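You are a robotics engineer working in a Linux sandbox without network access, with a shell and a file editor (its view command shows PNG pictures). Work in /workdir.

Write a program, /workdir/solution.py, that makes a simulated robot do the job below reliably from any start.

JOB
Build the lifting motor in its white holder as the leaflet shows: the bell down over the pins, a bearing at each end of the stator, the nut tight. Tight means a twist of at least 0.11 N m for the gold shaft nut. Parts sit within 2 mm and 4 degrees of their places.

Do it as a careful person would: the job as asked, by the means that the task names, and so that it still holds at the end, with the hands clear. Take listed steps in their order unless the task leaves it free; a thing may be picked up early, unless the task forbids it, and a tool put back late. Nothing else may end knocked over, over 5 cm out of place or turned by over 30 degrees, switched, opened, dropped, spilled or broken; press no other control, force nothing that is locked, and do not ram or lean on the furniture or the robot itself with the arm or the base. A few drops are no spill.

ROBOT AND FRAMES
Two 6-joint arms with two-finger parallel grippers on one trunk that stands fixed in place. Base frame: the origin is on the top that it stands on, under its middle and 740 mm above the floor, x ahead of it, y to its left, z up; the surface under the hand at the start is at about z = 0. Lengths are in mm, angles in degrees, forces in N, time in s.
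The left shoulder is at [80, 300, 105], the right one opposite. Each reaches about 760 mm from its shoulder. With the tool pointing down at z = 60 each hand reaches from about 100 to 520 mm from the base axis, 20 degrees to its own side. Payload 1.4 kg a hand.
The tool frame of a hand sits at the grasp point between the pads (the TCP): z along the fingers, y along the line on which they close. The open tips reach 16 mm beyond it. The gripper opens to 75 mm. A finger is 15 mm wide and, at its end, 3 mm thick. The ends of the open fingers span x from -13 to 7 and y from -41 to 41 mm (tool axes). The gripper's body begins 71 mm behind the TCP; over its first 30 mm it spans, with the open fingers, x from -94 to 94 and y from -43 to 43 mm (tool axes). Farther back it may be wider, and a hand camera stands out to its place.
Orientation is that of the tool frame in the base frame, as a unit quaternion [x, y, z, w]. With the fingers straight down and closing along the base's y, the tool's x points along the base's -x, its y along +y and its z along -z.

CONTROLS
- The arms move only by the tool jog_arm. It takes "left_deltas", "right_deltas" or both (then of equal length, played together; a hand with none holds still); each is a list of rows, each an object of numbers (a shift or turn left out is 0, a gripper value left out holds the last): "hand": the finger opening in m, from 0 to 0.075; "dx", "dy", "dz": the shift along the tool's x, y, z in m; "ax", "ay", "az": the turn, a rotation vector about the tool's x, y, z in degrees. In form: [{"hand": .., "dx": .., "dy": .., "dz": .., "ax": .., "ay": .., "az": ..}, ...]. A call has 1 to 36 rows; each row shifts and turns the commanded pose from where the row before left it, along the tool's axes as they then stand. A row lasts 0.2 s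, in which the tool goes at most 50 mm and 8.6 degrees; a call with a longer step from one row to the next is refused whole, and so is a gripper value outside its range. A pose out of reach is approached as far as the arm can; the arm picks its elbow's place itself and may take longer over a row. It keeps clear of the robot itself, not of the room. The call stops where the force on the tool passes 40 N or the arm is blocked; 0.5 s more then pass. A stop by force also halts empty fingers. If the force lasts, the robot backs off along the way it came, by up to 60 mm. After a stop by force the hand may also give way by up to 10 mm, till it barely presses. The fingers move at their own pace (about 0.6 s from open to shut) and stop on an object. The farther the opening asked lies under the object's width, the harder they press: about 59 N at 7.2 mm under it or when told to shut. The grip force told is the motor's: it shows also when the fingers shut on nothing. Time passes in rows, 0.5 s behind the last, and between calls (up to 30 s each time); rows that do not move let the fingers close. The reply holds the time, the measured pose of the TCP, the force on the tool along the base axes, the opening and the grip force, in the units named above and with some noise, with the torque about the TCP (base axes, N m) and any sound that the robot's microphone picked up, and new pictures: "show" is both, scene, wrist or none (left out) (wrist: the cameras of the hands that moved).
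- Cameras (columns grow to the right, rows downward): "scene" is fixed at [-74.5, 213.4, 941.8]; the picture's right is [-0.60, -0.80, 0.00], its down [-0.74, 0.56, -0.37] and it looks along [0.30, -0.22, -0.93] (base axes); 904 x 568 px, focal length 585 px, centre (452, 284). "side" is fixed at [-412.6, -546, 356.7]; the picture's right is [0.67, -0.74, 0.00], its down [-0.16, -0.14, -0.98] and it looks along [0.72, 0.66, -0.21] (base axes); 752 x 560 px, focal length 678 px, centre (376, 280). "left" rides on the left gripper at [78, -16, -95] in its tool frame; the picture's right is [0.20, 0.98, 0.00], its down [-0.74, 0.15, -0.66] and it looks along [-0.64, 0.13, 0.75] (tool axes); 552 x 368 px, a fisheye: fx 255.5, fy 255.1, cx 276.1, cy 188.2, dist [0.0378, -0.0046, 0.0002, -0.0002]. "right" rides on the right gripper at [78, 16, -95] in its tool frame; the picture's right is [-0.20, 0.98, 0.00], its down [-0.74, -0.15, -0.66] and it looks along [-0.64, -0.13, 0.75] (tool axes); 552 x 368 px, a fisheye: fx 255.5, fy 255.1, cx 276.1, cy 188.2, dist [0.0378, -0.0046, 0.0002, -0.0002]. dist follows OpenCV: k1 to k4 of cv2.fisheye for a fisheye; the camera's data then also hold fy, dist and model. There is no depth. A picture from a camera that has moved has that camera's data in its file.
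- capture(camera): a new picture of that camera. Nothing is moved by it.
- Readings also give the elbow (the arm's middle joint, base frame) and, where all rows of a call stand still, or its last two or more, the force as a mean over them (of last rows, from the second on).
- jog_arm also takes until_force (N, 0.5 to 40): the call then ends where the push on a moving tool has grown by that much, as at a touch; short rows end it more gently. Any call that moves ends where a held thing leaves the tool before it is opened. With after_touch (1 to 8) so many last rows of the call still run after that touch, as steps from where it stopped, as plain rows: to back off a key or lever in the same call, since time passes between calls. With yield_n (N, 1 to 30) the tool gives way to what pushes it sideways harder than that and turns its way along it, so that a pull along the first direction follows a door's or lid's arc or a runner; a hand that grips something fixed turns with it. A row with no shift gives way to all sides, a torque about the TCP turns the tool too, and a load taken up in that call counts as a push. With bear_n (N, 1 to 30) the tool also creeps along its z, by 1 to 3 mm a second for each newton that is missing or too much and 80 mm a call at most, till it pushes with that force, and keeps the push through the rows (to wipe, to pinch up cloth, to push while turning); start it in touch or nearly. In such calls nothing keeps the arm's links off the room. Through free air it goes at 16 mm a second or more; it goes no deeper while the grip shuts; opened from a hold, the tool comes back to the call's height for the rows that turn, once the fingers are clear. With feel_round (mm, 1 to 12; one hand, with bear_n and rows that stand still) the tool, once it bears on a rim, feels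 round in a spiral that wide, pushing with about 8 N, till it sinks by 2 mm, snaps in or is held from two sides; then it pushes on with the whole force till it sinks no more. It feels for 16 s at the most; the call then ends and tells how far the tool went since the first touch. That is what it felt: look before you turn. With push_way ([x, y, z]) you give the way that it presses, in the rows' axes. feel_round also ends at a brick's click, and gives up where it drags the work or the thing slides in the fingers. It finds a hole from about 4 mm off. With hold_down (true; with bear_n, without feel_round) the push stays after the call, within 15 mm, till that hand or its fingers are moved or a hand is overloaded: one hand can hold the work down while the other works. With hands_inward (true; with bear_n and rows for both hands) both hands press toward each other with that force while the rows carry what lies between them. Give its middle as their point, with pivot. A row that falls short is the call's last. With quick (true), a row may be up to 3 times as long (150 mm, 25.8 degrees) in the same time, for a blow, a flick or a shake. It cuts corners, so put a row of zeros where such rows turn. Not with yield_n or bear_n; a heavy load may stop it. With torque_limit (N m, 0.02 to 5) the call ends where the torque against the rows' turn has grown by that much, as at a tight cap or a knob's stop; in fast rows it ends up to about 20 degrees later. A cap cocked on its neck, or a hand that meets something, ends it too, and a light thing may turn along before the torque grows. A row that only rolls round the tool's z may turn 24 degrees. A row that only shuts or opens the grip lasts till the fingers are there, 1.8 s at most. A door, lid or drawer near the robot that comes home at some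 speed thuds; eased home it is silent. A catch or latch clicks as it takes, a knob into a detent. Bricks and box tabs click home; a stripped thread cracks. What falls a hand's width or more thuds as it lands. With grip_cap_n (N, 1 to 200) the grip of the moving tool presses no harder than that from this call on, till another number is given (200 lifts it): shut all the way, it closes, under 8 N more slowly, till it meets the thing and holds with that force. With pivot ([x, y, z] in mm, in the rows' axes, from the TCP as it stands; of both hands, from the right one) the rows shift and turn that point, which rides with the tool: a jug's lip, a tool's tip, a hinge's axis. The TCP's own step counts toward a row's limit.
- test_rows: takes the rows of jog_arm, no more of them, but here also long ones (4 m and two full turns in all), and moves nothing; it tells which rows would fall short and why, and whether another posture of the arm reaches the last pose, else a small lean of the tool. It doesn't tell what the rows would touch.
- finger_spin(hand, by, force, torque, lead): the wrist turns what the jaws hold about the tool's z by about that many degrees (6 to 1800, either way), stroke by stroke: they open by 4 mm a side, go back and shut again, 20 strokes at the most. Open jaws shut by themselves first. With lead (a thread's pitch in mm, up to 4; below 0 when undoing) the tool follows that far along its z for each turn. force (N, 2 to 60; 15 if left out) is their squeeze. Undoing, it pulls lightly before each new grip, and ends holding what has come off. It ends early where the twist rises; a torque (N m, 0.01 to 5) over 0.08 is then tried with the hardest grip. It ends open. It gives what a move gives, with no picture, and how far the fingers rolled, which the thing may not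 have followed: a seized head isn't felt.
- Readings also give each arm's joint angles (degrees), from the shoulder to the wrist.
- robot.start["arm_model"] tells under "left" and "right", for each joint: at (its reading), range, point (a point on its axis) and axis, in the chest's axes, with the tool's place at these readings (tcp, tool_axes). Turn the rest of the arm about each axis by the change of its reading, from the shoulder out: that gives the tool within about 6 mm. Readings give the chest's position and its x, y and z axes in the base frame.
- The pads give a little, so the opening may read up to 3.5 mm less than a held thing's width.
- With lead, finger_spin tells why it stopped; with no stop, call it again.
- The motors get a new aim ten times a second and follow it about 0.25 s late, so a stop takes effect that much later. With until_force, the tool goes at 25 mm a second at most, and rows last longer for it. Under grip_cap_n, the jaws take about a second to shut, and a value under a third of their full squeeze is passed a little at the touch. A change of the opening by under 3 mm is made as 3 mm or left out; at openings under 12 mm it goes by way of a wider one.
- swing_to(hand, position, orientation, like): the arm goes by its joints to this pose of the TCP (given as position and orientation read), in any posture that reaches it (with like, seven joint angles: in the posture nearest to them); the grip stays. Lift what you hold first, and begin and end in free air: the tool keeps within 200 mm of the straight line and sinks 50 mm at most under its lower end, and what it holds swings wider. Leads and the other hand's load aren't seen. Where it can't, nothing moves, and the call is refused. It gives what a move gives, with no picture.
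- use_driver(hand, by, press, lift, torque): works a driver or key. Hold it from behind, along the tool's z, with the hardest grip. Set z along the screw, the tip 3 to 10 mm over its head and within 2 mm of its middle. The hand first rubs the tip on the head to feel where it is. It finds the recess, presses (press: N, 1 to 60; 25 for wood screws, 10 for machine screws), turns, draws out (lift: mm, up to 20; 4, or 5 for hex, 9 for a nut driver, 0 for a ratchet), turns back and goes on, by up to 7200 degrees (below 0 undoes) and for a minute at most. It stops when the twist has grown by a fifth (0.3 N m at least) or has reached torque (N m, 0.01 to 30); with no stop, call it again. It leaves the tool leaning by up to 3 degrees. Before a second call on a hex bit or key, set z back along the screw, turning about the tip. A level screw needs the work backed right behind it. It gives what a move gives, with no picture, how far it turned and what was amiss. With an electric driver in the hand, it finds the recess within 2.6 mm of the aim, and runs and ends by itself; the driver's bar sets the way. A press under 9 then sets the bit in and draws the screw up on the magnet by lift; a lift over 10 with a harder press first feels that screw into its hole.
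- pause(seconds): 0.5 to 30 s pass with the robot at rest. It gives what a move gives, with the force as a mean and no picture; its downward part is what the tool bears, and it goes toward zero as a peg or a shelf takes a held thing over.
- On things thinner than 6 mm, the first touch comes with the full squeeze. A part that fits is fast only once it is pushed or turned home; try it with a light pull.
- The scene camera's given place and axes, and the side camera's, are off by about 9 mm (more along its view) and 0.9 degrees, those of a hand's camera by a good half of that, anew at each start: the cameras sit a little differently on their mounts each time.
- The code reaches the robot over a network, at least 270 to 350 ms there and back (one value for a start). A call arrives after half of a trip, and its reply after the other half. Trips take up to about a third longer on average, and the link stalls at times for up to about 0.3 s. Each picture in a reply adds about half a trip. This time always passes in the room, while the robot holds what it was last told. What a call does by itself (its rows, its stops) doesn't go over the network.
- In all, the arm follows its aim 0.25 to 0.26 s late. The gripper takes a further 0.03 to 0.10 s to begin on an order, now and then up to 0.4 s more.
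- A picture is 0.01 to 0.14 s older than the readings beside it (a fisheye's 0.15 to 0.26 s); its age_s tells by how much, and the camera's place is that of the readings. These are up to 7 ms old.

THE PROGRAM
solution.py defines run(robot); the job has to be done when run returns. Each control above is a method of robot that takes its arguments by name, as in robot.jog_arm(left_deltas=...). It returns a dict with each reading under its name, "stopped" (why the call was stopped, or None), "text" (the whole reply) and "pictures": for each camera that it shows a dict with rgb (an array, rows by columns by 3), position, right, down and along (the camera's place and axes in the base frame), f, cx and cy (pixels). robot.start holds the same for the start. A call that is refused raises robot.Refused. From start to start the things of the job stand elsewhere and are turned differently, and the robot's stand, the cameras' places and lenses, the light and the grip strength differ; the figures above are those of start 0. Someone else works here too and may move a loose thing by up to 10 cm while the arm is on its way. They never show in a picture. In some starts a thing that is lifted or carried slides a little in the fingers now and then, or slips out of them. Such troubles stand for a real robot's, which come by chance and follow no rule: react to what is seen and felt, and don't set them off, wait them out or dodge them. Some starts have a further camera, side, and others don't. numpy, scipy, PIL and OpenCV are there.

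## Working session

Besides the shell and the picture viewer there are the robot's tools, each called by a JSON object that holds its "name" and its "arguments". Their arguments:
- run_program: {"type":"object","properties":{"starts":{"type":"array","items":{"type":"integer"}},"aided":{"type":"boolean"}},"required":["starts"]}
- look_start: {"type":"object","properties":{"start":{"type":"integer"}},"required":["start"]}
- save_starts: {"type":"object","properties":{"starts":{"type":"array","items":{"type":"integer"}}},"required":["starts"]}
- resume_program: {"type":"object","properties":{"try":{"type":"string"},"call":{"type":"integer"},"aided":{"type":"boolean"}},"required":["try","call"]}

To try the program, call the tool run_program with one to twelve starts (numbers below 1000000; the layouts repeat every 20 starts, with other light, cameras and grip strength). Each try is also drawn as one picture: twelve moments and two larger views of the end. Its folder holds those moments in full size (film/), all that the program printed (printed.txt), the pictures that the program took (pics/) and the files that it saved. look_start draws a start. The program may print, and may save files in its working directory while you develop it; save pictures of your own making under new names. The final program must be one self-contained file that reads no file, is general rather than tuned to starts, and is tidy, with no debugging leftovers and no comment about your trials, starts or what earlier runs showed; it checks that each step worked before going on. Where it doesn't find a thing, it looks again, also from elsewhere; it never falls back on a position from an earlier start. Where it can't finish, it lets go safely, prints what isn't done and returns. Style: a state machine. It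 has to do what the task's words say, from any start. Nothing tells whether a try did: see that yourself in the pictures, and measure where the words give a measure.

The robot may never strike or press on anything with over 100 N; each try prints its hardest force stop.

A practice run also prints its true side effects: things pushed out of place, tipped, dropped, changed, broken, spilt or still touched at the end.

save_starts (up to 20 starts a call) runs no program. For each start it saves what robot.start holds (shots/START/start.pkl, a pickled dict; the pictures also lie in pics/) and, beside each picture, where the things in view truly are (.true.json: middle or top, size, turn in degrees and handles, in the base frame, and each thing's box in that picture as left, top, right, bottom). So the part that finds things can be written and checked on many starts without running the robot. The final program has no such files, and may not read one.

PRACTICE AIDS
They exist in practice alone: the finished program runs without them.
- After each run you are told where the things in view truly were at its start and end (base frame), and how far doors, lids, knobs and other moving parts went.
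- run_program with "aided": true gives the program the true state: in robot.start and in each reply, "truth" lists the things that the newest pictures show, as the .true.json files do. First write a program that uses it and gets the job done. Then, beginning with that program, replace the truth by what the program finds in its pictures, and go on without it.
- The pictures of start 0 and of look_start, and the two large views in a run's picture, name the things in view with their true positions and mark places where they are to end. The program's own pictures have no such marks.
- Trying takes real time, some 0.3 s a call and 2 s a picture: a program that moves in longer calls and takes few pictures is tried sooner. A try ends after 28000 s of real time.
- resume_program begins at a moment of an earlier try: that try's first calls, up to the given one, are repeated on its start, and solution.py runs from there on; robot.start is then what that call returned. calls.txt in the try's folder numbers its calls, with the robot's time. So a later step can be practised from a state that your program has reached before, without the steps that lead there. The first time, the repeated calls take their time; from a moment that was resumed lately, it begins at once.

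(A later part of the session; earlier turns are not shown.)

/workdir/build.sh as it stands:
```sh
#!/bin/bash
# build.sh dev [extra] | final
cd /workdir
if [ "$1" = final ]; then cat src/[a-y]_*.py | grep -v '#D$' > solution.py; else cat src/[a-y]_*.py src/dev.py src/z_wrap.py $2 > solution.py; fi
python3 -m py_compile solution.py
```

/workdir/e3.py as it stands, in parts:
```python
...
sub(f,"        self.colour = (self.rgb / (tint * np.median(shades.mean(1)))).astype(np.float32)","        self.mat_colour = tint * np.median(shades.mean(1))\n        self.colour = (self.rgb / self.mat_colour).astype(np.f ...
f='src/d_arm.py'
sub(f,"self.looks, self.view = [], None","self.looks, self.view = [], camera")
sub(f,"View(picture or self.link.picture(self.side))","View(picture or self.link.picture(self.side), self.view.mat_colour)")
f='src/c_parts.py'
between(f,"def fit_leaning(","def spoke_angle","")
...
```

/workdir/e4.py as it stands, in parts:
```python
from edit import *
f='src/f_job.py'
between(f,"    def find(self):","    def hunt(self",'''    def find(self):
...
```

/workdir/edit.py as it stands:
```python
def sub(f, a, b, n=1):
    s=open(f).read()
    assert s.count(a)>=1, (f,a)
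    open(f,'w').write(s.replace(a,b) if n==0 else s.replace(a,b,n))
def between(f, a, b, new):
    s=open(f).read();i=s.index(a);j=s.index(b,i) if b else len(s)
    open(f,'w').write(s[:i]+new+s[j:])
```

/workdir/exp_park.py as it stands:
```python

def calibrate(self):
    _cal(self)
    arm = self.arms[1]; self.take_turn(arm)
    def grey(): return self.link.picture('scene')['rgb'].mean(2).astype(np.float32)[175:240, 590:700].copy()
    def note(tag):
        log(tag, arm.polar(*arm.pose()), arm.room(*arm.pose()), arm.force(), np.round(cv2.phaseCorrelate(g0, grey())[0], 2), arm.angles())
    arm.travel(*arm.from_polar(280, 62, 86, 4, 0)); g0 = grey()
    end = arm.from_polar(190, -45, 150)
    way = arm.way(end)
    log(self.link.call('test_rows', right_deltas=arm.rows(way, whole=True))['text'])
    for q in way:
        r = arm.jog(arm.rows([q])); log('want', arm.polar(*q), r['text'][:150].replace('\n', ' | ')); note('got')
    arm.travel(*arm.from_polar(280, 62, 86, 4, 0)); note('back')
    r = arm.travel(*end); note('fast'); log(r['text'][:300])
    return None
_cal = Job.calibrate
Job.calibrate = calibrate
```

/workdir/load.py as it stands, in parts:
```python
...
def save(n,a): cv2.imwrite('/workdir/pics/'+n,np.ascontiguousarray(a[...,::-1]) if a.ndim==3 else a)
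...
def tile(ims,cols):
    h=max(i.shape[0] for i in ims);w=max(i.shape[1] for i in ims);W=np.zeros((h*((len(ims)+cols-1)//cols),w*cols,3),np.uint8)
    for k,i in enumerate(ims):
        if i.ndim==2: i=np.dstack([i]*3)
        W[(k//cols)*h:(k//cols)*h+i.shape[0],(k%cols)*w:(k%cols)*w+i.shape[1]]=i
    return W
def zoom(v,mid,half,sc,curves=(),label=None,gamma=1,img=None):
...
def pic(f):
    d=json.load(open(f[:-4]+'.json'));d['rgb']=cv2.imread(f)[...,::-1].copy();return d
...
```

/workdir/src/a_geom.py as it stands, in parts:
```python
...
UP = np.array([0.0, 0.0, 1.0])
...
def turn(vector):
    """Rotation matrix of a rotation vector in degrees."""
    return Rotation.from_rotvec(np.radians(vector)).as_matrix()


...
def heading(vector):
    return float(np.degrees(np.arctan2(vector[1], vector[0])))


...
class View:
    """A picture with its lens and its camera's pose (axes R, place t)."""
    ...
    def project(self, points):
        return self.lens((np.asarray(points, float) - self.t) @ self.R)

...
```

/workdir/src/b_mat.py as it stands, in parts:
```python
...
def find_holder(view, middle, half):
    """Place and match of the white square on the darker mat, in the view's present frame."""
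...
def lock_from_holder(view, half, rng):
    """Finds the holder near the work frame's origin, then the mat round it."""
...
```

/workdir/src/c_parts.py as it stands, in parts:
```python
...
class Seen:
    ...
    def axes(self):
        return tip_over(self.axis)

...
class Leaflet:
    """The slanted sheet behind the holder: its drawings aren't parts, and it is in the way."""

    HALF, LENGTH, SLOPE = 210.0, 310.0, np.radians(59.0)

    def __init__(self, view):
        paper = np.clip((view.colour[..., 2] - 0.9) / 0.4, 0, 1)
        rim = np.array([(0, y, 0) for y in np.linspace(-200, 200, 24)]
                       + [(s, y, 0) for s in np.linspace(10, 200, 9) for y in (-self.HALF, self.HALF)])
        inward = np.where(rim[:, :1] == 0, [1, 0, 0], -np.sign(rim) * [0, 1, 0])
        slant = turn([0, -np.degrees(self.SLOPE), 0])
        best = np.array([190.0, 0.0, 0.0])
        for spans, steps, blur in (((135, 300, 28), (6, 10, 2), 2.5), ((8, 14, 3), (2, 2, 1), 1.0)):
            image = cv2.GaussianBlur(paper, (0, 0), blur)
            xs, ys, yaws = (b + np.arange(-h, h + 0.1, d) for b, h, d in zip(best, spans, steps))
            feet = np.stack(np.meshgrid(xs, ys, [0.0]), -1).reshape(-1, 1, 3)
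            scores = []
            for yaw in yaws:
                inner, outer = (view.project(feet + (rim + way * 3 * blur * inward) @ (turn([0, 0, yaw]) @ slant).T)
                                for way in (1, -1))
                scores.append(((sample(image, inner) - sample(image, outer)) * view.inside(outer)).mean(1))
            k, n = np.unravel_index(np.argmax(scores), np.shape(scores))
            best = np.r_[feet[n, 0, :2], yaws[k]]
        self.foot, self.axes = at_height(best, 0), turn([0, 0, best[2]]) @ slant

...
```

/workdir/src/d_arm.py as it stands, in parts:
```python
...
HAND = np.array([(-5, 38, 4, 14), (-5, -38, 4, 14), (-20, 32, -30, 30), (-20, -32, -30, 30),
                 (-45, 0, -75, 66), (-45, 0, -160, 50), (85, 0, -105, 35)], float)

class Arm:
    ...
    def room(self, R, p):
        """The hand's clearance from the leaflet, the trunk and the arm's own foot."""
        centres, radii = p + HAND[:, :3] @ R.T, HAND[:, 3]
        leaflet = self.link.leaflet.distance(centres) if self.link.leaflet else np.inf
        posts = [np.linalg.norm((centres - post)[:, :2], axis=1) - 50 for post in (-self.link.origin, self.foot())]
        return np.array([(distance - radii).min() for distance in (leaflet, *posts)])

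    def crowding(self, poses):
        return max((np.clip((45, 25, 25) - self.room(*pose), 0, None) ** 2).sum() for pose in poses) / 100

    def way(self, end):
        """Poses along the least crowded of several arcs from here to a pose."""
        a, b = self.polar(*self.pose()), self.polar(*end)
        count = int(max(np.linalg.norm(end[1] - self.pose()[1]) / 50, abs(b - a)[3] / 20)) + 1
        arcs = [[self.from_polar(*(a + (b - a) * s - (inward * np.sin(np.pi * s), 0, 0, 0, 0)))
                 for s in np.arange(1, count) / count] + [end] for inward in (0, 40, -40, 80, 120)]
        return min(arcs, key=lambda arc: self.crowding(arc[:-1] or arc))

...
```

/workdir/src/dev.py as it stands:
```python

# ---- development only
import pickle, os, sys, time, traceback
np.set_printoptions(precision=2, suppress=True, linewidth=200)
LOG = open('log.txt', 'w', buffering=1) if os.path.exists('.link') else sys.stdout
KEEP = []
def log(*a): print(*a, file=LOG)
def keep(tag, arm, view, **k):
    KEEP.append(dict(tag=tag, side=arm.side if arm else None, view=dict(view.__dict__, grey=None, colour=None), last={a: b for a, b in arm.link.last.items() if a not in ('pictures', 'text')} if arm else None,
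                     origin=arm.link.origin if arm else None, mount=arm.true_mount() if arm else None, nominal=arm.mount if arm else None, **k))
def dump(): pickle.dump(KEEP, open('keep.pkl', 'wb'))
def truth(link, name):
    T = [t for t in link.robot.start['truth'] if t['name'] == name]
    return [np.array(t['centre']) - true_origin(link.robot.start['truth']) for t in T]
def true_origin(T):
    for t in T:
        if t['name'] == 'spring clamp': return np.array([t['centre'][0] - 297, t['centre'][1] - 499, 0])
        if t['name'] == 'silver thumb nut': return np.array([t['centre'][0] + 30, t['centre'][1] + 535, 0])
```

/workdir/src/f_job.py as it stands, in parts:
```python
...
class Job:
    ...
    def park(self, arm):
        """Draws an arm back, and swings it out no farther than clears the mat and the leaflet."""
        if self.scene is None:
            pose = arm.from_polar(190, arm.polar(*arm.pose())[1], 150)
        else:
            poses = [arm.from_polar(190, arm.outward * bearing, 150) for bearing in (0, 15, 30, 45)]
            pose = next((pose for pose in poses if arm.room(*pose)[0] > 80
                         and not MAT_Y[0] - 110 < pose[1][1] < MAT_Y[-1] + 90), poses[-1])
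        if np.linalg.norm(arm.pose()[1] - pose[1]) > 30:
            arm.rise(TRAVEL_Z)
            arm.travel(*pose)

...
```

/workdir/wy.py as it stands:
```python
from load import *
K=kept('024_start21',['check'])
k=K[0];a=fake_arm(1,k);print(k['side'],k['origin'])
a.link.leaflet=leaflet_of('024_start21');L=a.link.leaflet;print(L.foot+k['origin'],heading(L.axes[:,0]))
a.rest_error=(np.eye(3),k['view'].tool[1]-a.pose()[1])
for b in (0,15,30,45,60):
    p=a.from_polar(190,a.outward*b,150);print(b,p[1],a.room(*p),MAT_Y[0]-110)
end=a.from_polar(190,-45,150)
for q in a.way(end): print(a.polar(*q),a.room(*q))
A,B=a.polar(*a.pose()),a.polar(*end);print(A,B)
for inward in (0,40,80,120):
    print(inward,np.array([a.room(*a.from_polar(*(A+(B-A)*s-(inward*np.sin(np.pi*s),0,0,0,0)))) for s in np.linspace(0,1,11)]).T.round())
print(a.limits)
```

View /workdir/pics/m.png

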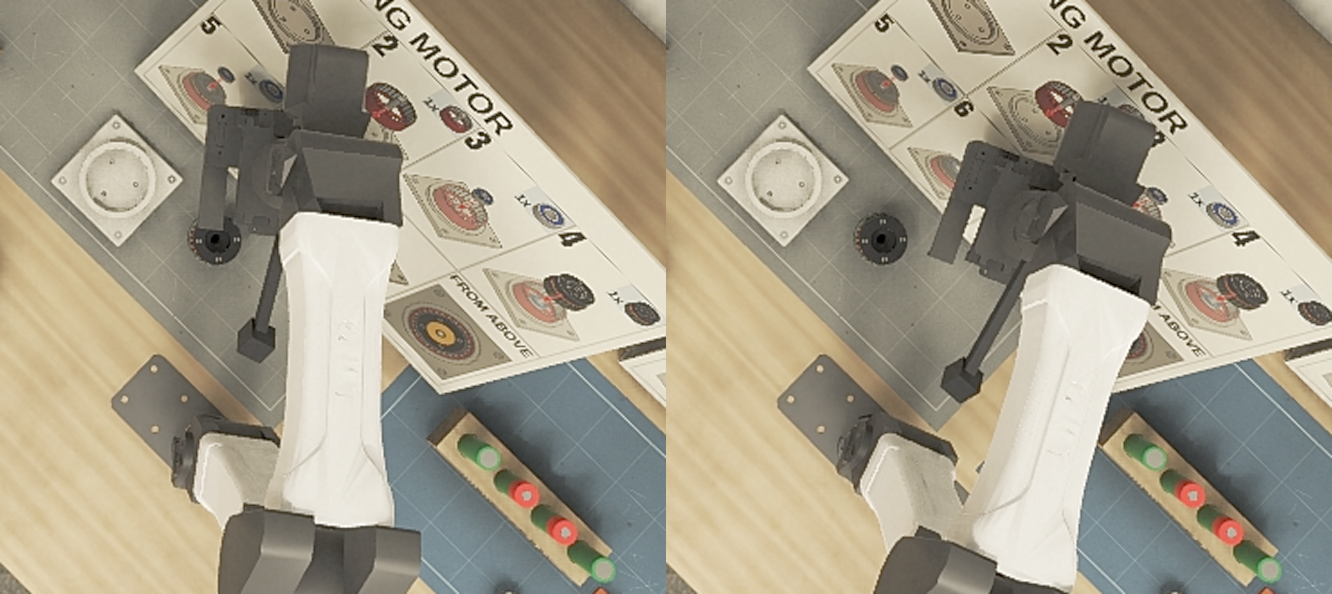

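View /workdir/start0/pics/000_side.png

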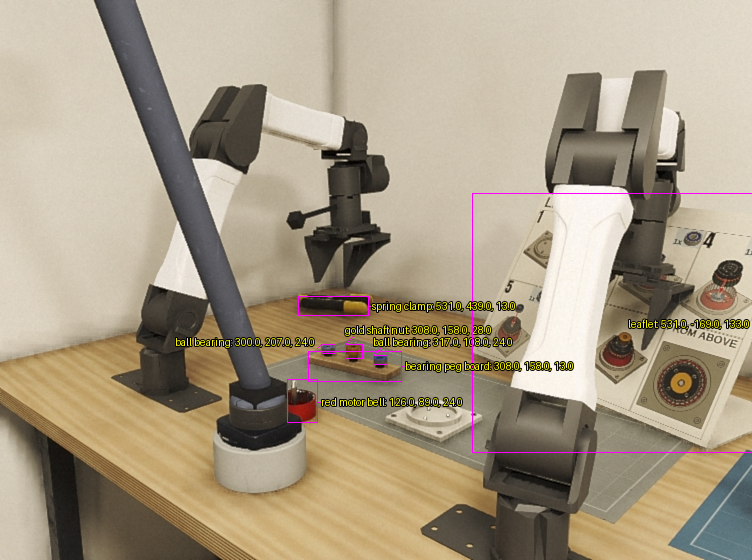

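```bash
cd /workdir && OMP_NUM_THREADS=1 python3 - <<'E'
from load import *
ims=[]
for run in ('025_start21','024_start25'):
    v=View(pic(sorted(glob.glob(f'/workdir/runs/{run}/pics/*scene.png'))[1]));o,_=find_holder(v,(250,0),(150,250));v.t=v.t-o
    assert lock_from_holder(v,(10,10),np.random.default_rng(0)) is not None
    L=Leaflet(v);print(L.foot,heading(L.axes[:,0]))
    cs=[]
    for sl in (59,62,65):
        ax=turn([0,0,heading(L.axes[:,0])])@turn([0,-sl,0]);n=265/np.sin(np.radians(sl))
        rim=np.array([(s,y,0) for s in (0,n) for y in np.linspace(-210,210,22)]+[(s,y,0) for y in(-210,210) for s in np.linspace(0,n,14)])
        cs.append(v.project(L.foot+rim@ax.T))
    m=cs[0].mean(0);ims.append(zoom(v,m,190,2.2,cs))
save('m.png',tile(ims,2))
E
```

```text
[  73. -150.    0.] -2.0
[ 137. -148.    0.] 11.0
```

View /workdir/pics/m.png

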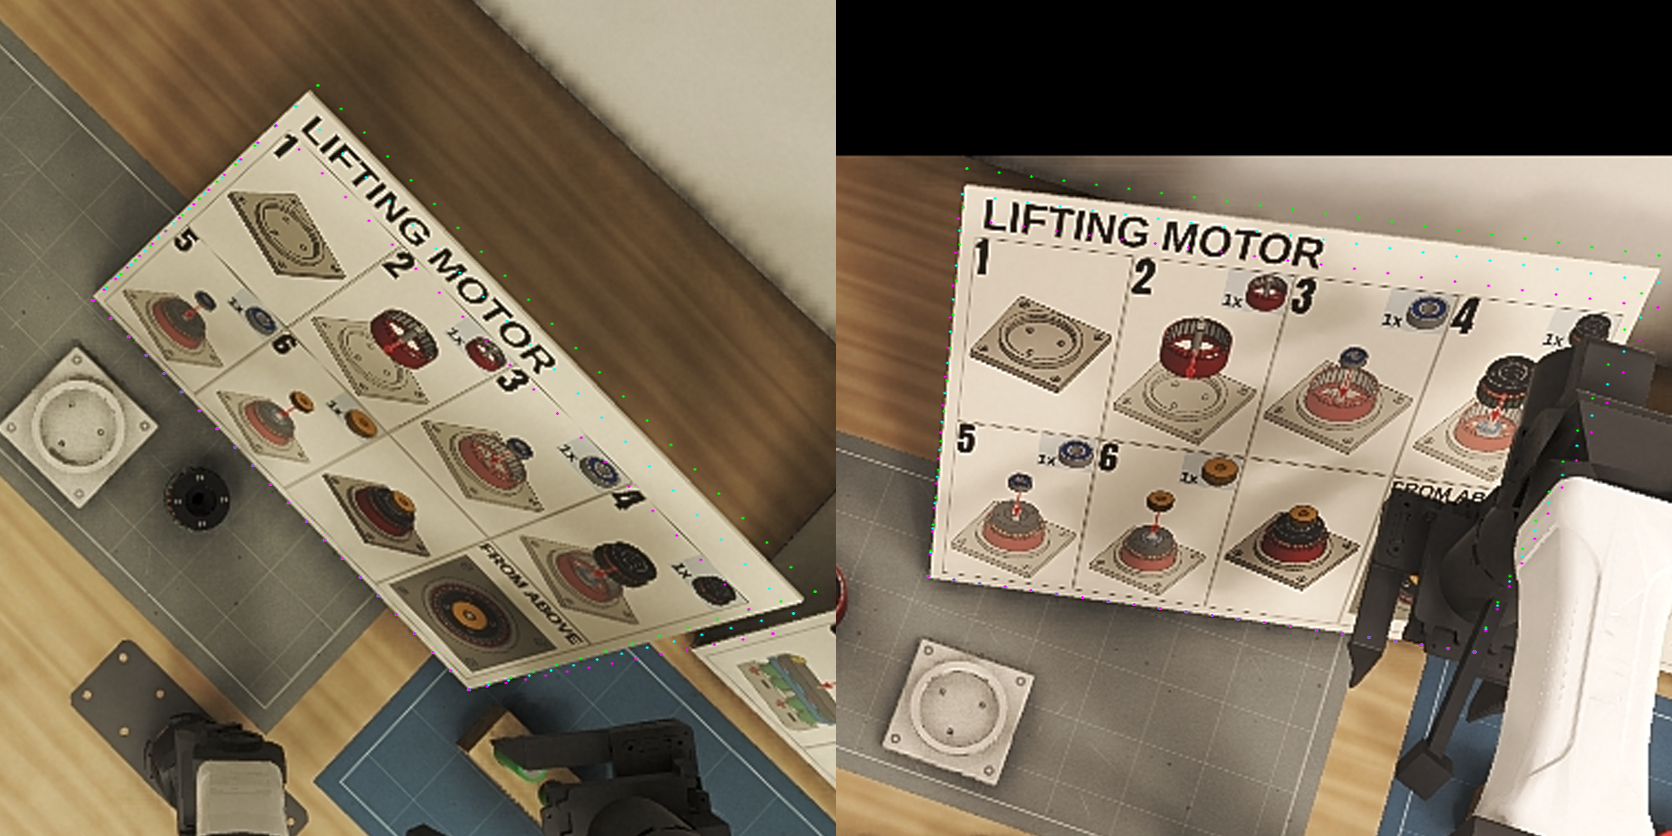

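```bash
cd /workdir && python3 - <<'E'
from edit import *
sub('src/c_parts.py','HALF, LENGTH, SLOPE = 210.0, 310.0, np.radians(59.0)','HALF, LENGTH, SLOPE = 210.0, 305.0, 61.0')
sub('src/c_parts.py','turn([0, -np.degrees(self.SLOPE), 0])','turn([0, -self.SLOPE, 0])')
sub('src/d_arm.py','(-45, 0, -75, 66)','(-45, 0, -75, 74)')
sub('src/d_arm.py','''        return max((np.clip((45, 25, 25) - self.room(*pose), 0, None) ** 2).sum() for pose in poses) / 100''',
'''        return max(np.clip((40, 20, 25) - self.room(*pose), 0, None) ** 2 @ (1.5, 1, 1) for pose in poses) / 100''')
sub('src/d_arm.py','for inward in (0, 40, -40, 80, 120)]','for inward in (0, 30, -40, 60, 90, 120)]')
sub('src/f_job.py','arm.room(*pose)[0] > 80','arm.room(*pose)[0] > 65')
E
OMP_NUM_THREADS=1 python3 wy.py; ./build.sh dev exp_park.py
```

```text
right [190. -56.   0.]
[ 263. -204.    0.] -1.9999999999999996
0 [  60.  -243.9  150. ] [  4.18 257.29  20.  ] -366.09999999999997
15 [  53.53 -293.08  150.  ] [  9.33 279.74  20.  ] -366.09999999999997
30 [  34.54 -338.9   150.  ] [ 28.17 298.36  20.  ] -366.09999999999997
45 [   4.35 -378.25  150.  ] [ 69.5 312.5  20. ] -366.09999999999997
60 [ -35.   -408.44  150.  ] [118.35 321.7   20.  ] -366.09999999999997
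[245.82  48.85  93.07   4.07  -2.42] [ 21.11 138.15  80.63]
[215.1   35.44 101.2    3.49  -2.07] [  4.25 184.62  49.2 ]
[190.84  22.04 109.34   2.91  -1.73] [ -0.07 224.1   24.23]
[175.02   8.63 117.47   2.32  -1.38] [  2.95 241.85   7.71]
[168.33  -4.78 125.6    1.74  -1.04] [  9.78 256.71   0.32]
[170.08 -18.19 133.73   1.16  -0.69] [ 19.81 272.66   1.39]
[178.29 -31.59 141.87   0.58  -0.35] [ 35.2  291.65   8.94]
[190. -45. 150.  -0.  -0.] [ 69.5 312.5  20. ]
[280.04  62.26  84.94   4.65  -2.76] [190. -45. 150.  -0.  -0.]
0 [[ 55.  17. -13. -35. -46. -49. -42. -26.  -4.  28.  69.]
 [ 86. 136. 184. 218. 244. 266. 284. 297. 306. 311. 313.]
 [116. 106.  96.  87.  77.  68.  58.  49.  39.  30.  20.]]
40 [[ 55.  23.   2. -11. -15. -14.  -8.   1.  16.  36.  69.]
 [ 86. 131. 172. 209. 232. 249. 263. 276. 288. 301. 313.]
 [116.  94.  73.  54.  39.  28.  20.  16.  16.  17.  20.]]
80 [[ 55.  30.  17.  13.  16.  20.  25.  29.  35.  44.  69.]
 [ 86. 126. 162. 194. 222. 236. 245. 257. 271. 291. 313.]
 [116.  81.  49.  22.   1. -12. -18. -16.  -8.   5.  20.]]
120 [[ 55.  36.  32.  37.  47.  55.  58.  57.  54.  53.  69.]
 [ 86. 121. 154. 181. 205. 227. 231. 239. 255. 281. 313.]
 [116.  69.  26. -10. -37. -52. -56. -48. -31.  -8.  20.]]
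[[-148.  173.]
 [ -88.  118.]
 [   2.  175.]
 [ -88.   88.]
 [   2.  178.]
 [-118.  118.]]
```

{"name": "run_program", "arguments": {"starts": [21]}}

```text
start 21: the program ran to its end; ended at 78 s after 48 calls; force stops 0; side effects: none; picture: runs/026_start21/film.png
truly, at the start (base frame, mm): red motor bell middle [93.0, 73.0, 24.0], turned -113.0 degrees; ball bearing middle [190.0, 231.0, 24.0], turned -98.0 degrees; wound stator middle [208.0, -164.0, 16.0], turned 92.0 degrees; ball bearing middle [177.0, 132.0, 24.0], turned -98.0 degrees; gold shaft nut middle [184.0, 182.0, 28.0], turned 82.0 degrees; green cell middle [234.0, -461.0, 41.0], turned 90.0 degrees; green cell middle [234.0, -507.0, 41.0], turned 90.0 degrees; green cell middle [234.0, -553.0, 41.0], turned 90.0 degrees; wooden cell rack middle [234.0, -530.0, 15.0], turned -90.0 degrees; green cell middle [234.0, -599.0, 41.0], turned 90.0 degrees; silver thumb nut middle [154.0, -595.0, 8.0], turned 90.0 degrees; spring clamp middle [481.0, 439.0, 13.0], turned 125.0 degrees; bearing peg board middle [184.0, 182.0, 13.0], turned -98.0 degrees; leaflet middle [354.0, -211.0, 133.0], turned -92.0 degrees; white pack shell middle [199.0, -730.0, 49.0], turned -90.0 degrees; leaflet middle [488.0, -730.0, 133.0], turned -90.0 degrees
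truly, at the end (base frame, mm): red motor bell middle [93.0, 73.0, 24.0], turned -113.0 degrees; ball bearing middle [190.0, 231.0, 24.0], turned -98.0 degrees; wound stator middle [208.0, -164.0, 16.0], turned 92.0 degrees; ball bearing middle [177.0, 132.0, 24.0], turned -98.0 degrees; gold shaft nut middle [184.0, 182.0, 28.0], turned 82.0 degrees; green cell middle [234.0, -461.0, 41.0], turned 90.0 degrees; green cell middle [234.0, -507.0, 41.0], turned 90.0 degrees; green cell middle [234.0, -553.0, 41.0], turned 90.0 degrees; wooden cell rack middle [234.0, -530.0, 15.0], turned -90.0 degrees; green cell middle [234.0, -599.0, 41.0], turned 90.0 degrees; silver thumb nut middle [154.0, -595.0, 8.0], turned 90.0 degrees; bearing peg board middle [184.0, 182.0, 13.0], turned -98.0 degrees; leaflet middle [354.0, -211.0, 133.0], turned -92.0 degrees; spring clamp middle [481.0, 439.0, 13.0], turned 125.0 degrees; white pack shell middle [199.0, -730.0, 49.0], turned -90.0 degrees; leaflet middle [488.0, -730.0, 133.0], turned -90.0 degrees
Not done: the bell over the pins; the lower bearing; the stator; the upper bearing; the nut, tight
```

```bash
cd /workdir && grep -v lock runs/026_start21/log.txt | cut -c1-330 | head -17
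```

```text
   0.0 survey 0
   4.4 calibrate 3
left [True, True, True, True, True] [-0.35  0.28  0.69 -0.06  2.06  2.35  0.64  0.02 -2.72  0.28 -0.01 -0.53  3.43 -0.86 -4.36]
right [True, True, True, True, True] [-0.07  0.02  0.25 -2.72 -0.77 -2.47 -5.3   3.   -0.57 -0.72  0.63 -0.33  2.2   6.32  2.37]
every row is in reach
got [246.98  48.42  95.24   3.5    0.07] [ 22.17 140.31  77.14] [2.7 3.8 0.8] [-0.01 -0.04] [ 47.6   4.6 106.2  71.6  90.4  -2. ]
got [214.4   35.36 101.09   2.53  -0.27] [  6.49 184.41  45.03] [-1.4  0.7 -1.1] [ 0.   -0.04] [ 34.5  -2.  111.6  73.   90.7  -0.9]
got [188.16  20.76 109.77   3.05  -0.24] [  2.83 225.58  18.77] [2.  2.5 1.7] [ 0.02 -0.01] [ 20.3  -7.5 114.8  75.5  90.9  -1.1]
got [173.67   7.76 118.46   2.41  -0.4 ] [  5.69 242.4    4.53] [2.6 0.6 1.1] [ 0. -0.] [  7.3 -10.5 115.3  78.1  90.7  -0.5]
got [166.1   -4.77 125.34   1.17  -0.64] [ 12.35 254.76  -2.68] [0.8 1.4 0. ] [-0.01 -0.  ] [ -5.3 -11.8 114.8  80.1  90.7   0.7]
got [166.93 -18.47 137.05   1.02   0.02] [ 25.5  269.93  -3.09] [-1.1  1.3 -2.6] [0. 0.] [-18.5 -12.  112.2  82.3  90.8   1.3]
got [177.79 -31.08 142.16  -0.16   0.01] [ 35.75 289.88   7.77] [0.3 1.  0.8] [-0.  0.] [-31.1  -9.5 109.   83.   90.7   2.5]
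got [192.2  -45.33 147.84   0.15  -0.01] [ 68.43 315.22  22.23] [ 2.8 -1.1  2.2] [ 0.01 -0.01] [-45.   -6.2 104.9  83.9  90.7   2.6]
back [278.59  61.94  89.59   3.68  -0.15] [ 57.97  86.39 109.17] [-0.5 -3.6 -2. ] [0.01 0.  ] [61.2 11.4 99.7 71.4 90.3 -2. ]
fast [190.41 -44.29 145.    -0.37   0.35] [ 64.92 311.88  19.77] [-1.4  2.9 -2.8] [ 0.01 -0.01] [-44.2  -6.9 106.2  83.   90.6   2.9]
left_position: [246.4, 343.8, 156.3]
left_orientation: [-0.102, 0.995, -0.015, 0.007]
```

```bash
cd /workdir && python3 - <<'E'
from edit import *
sub('src/d_arm.py','''        posts = [np.linalg.norm((centres - post)[:, :2], axis=1) - 50 for post in (-self.link.origin, self.foot())]
''','''        posts = [np.linalg.norm(centres - np.clip(centres, foot, foot + height * UP), axis=1) - 50
                 for foot, height in ((-self.link.origin, 1000), (self.foot(), 160))]
''')
E
OMP_NUM_THREADS=1 python3 wy.py | sed -n 8,16p; ./build.sh dev
```

```text
[234.34  48.85  93.07   4.07  -2.42] [ 27.45 133.66  74.66]
[193.89  35.44 101.2    3.49  -2.07] [ 18.98 175.76  38.25]
[163.13  22.04 109.34   2.91  -1.73] [ 22.07 211.26  14.4 ]
[145.02   8.63 117.47   2.32  -1.38] [ 28.74 233.3    4.97]
[140.62  -4.78 125.6    1.74  -1.04] [ 33.99 243.8    7.32]
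[148.87 -18.19 133.73   1.16  -0.69] [ 37.62 258.98  18.  ]
[166.81 -31.59 141.87   0.58  -0.35] [ 43.89 282.5   35.14]
[190. -45. 150.  -0.  -0.] [ 69.5 312.5  56.6]
[280.04  62.26  84.94   4.65  -2.76] [190. -45. 150.  -0.  -0.]
```

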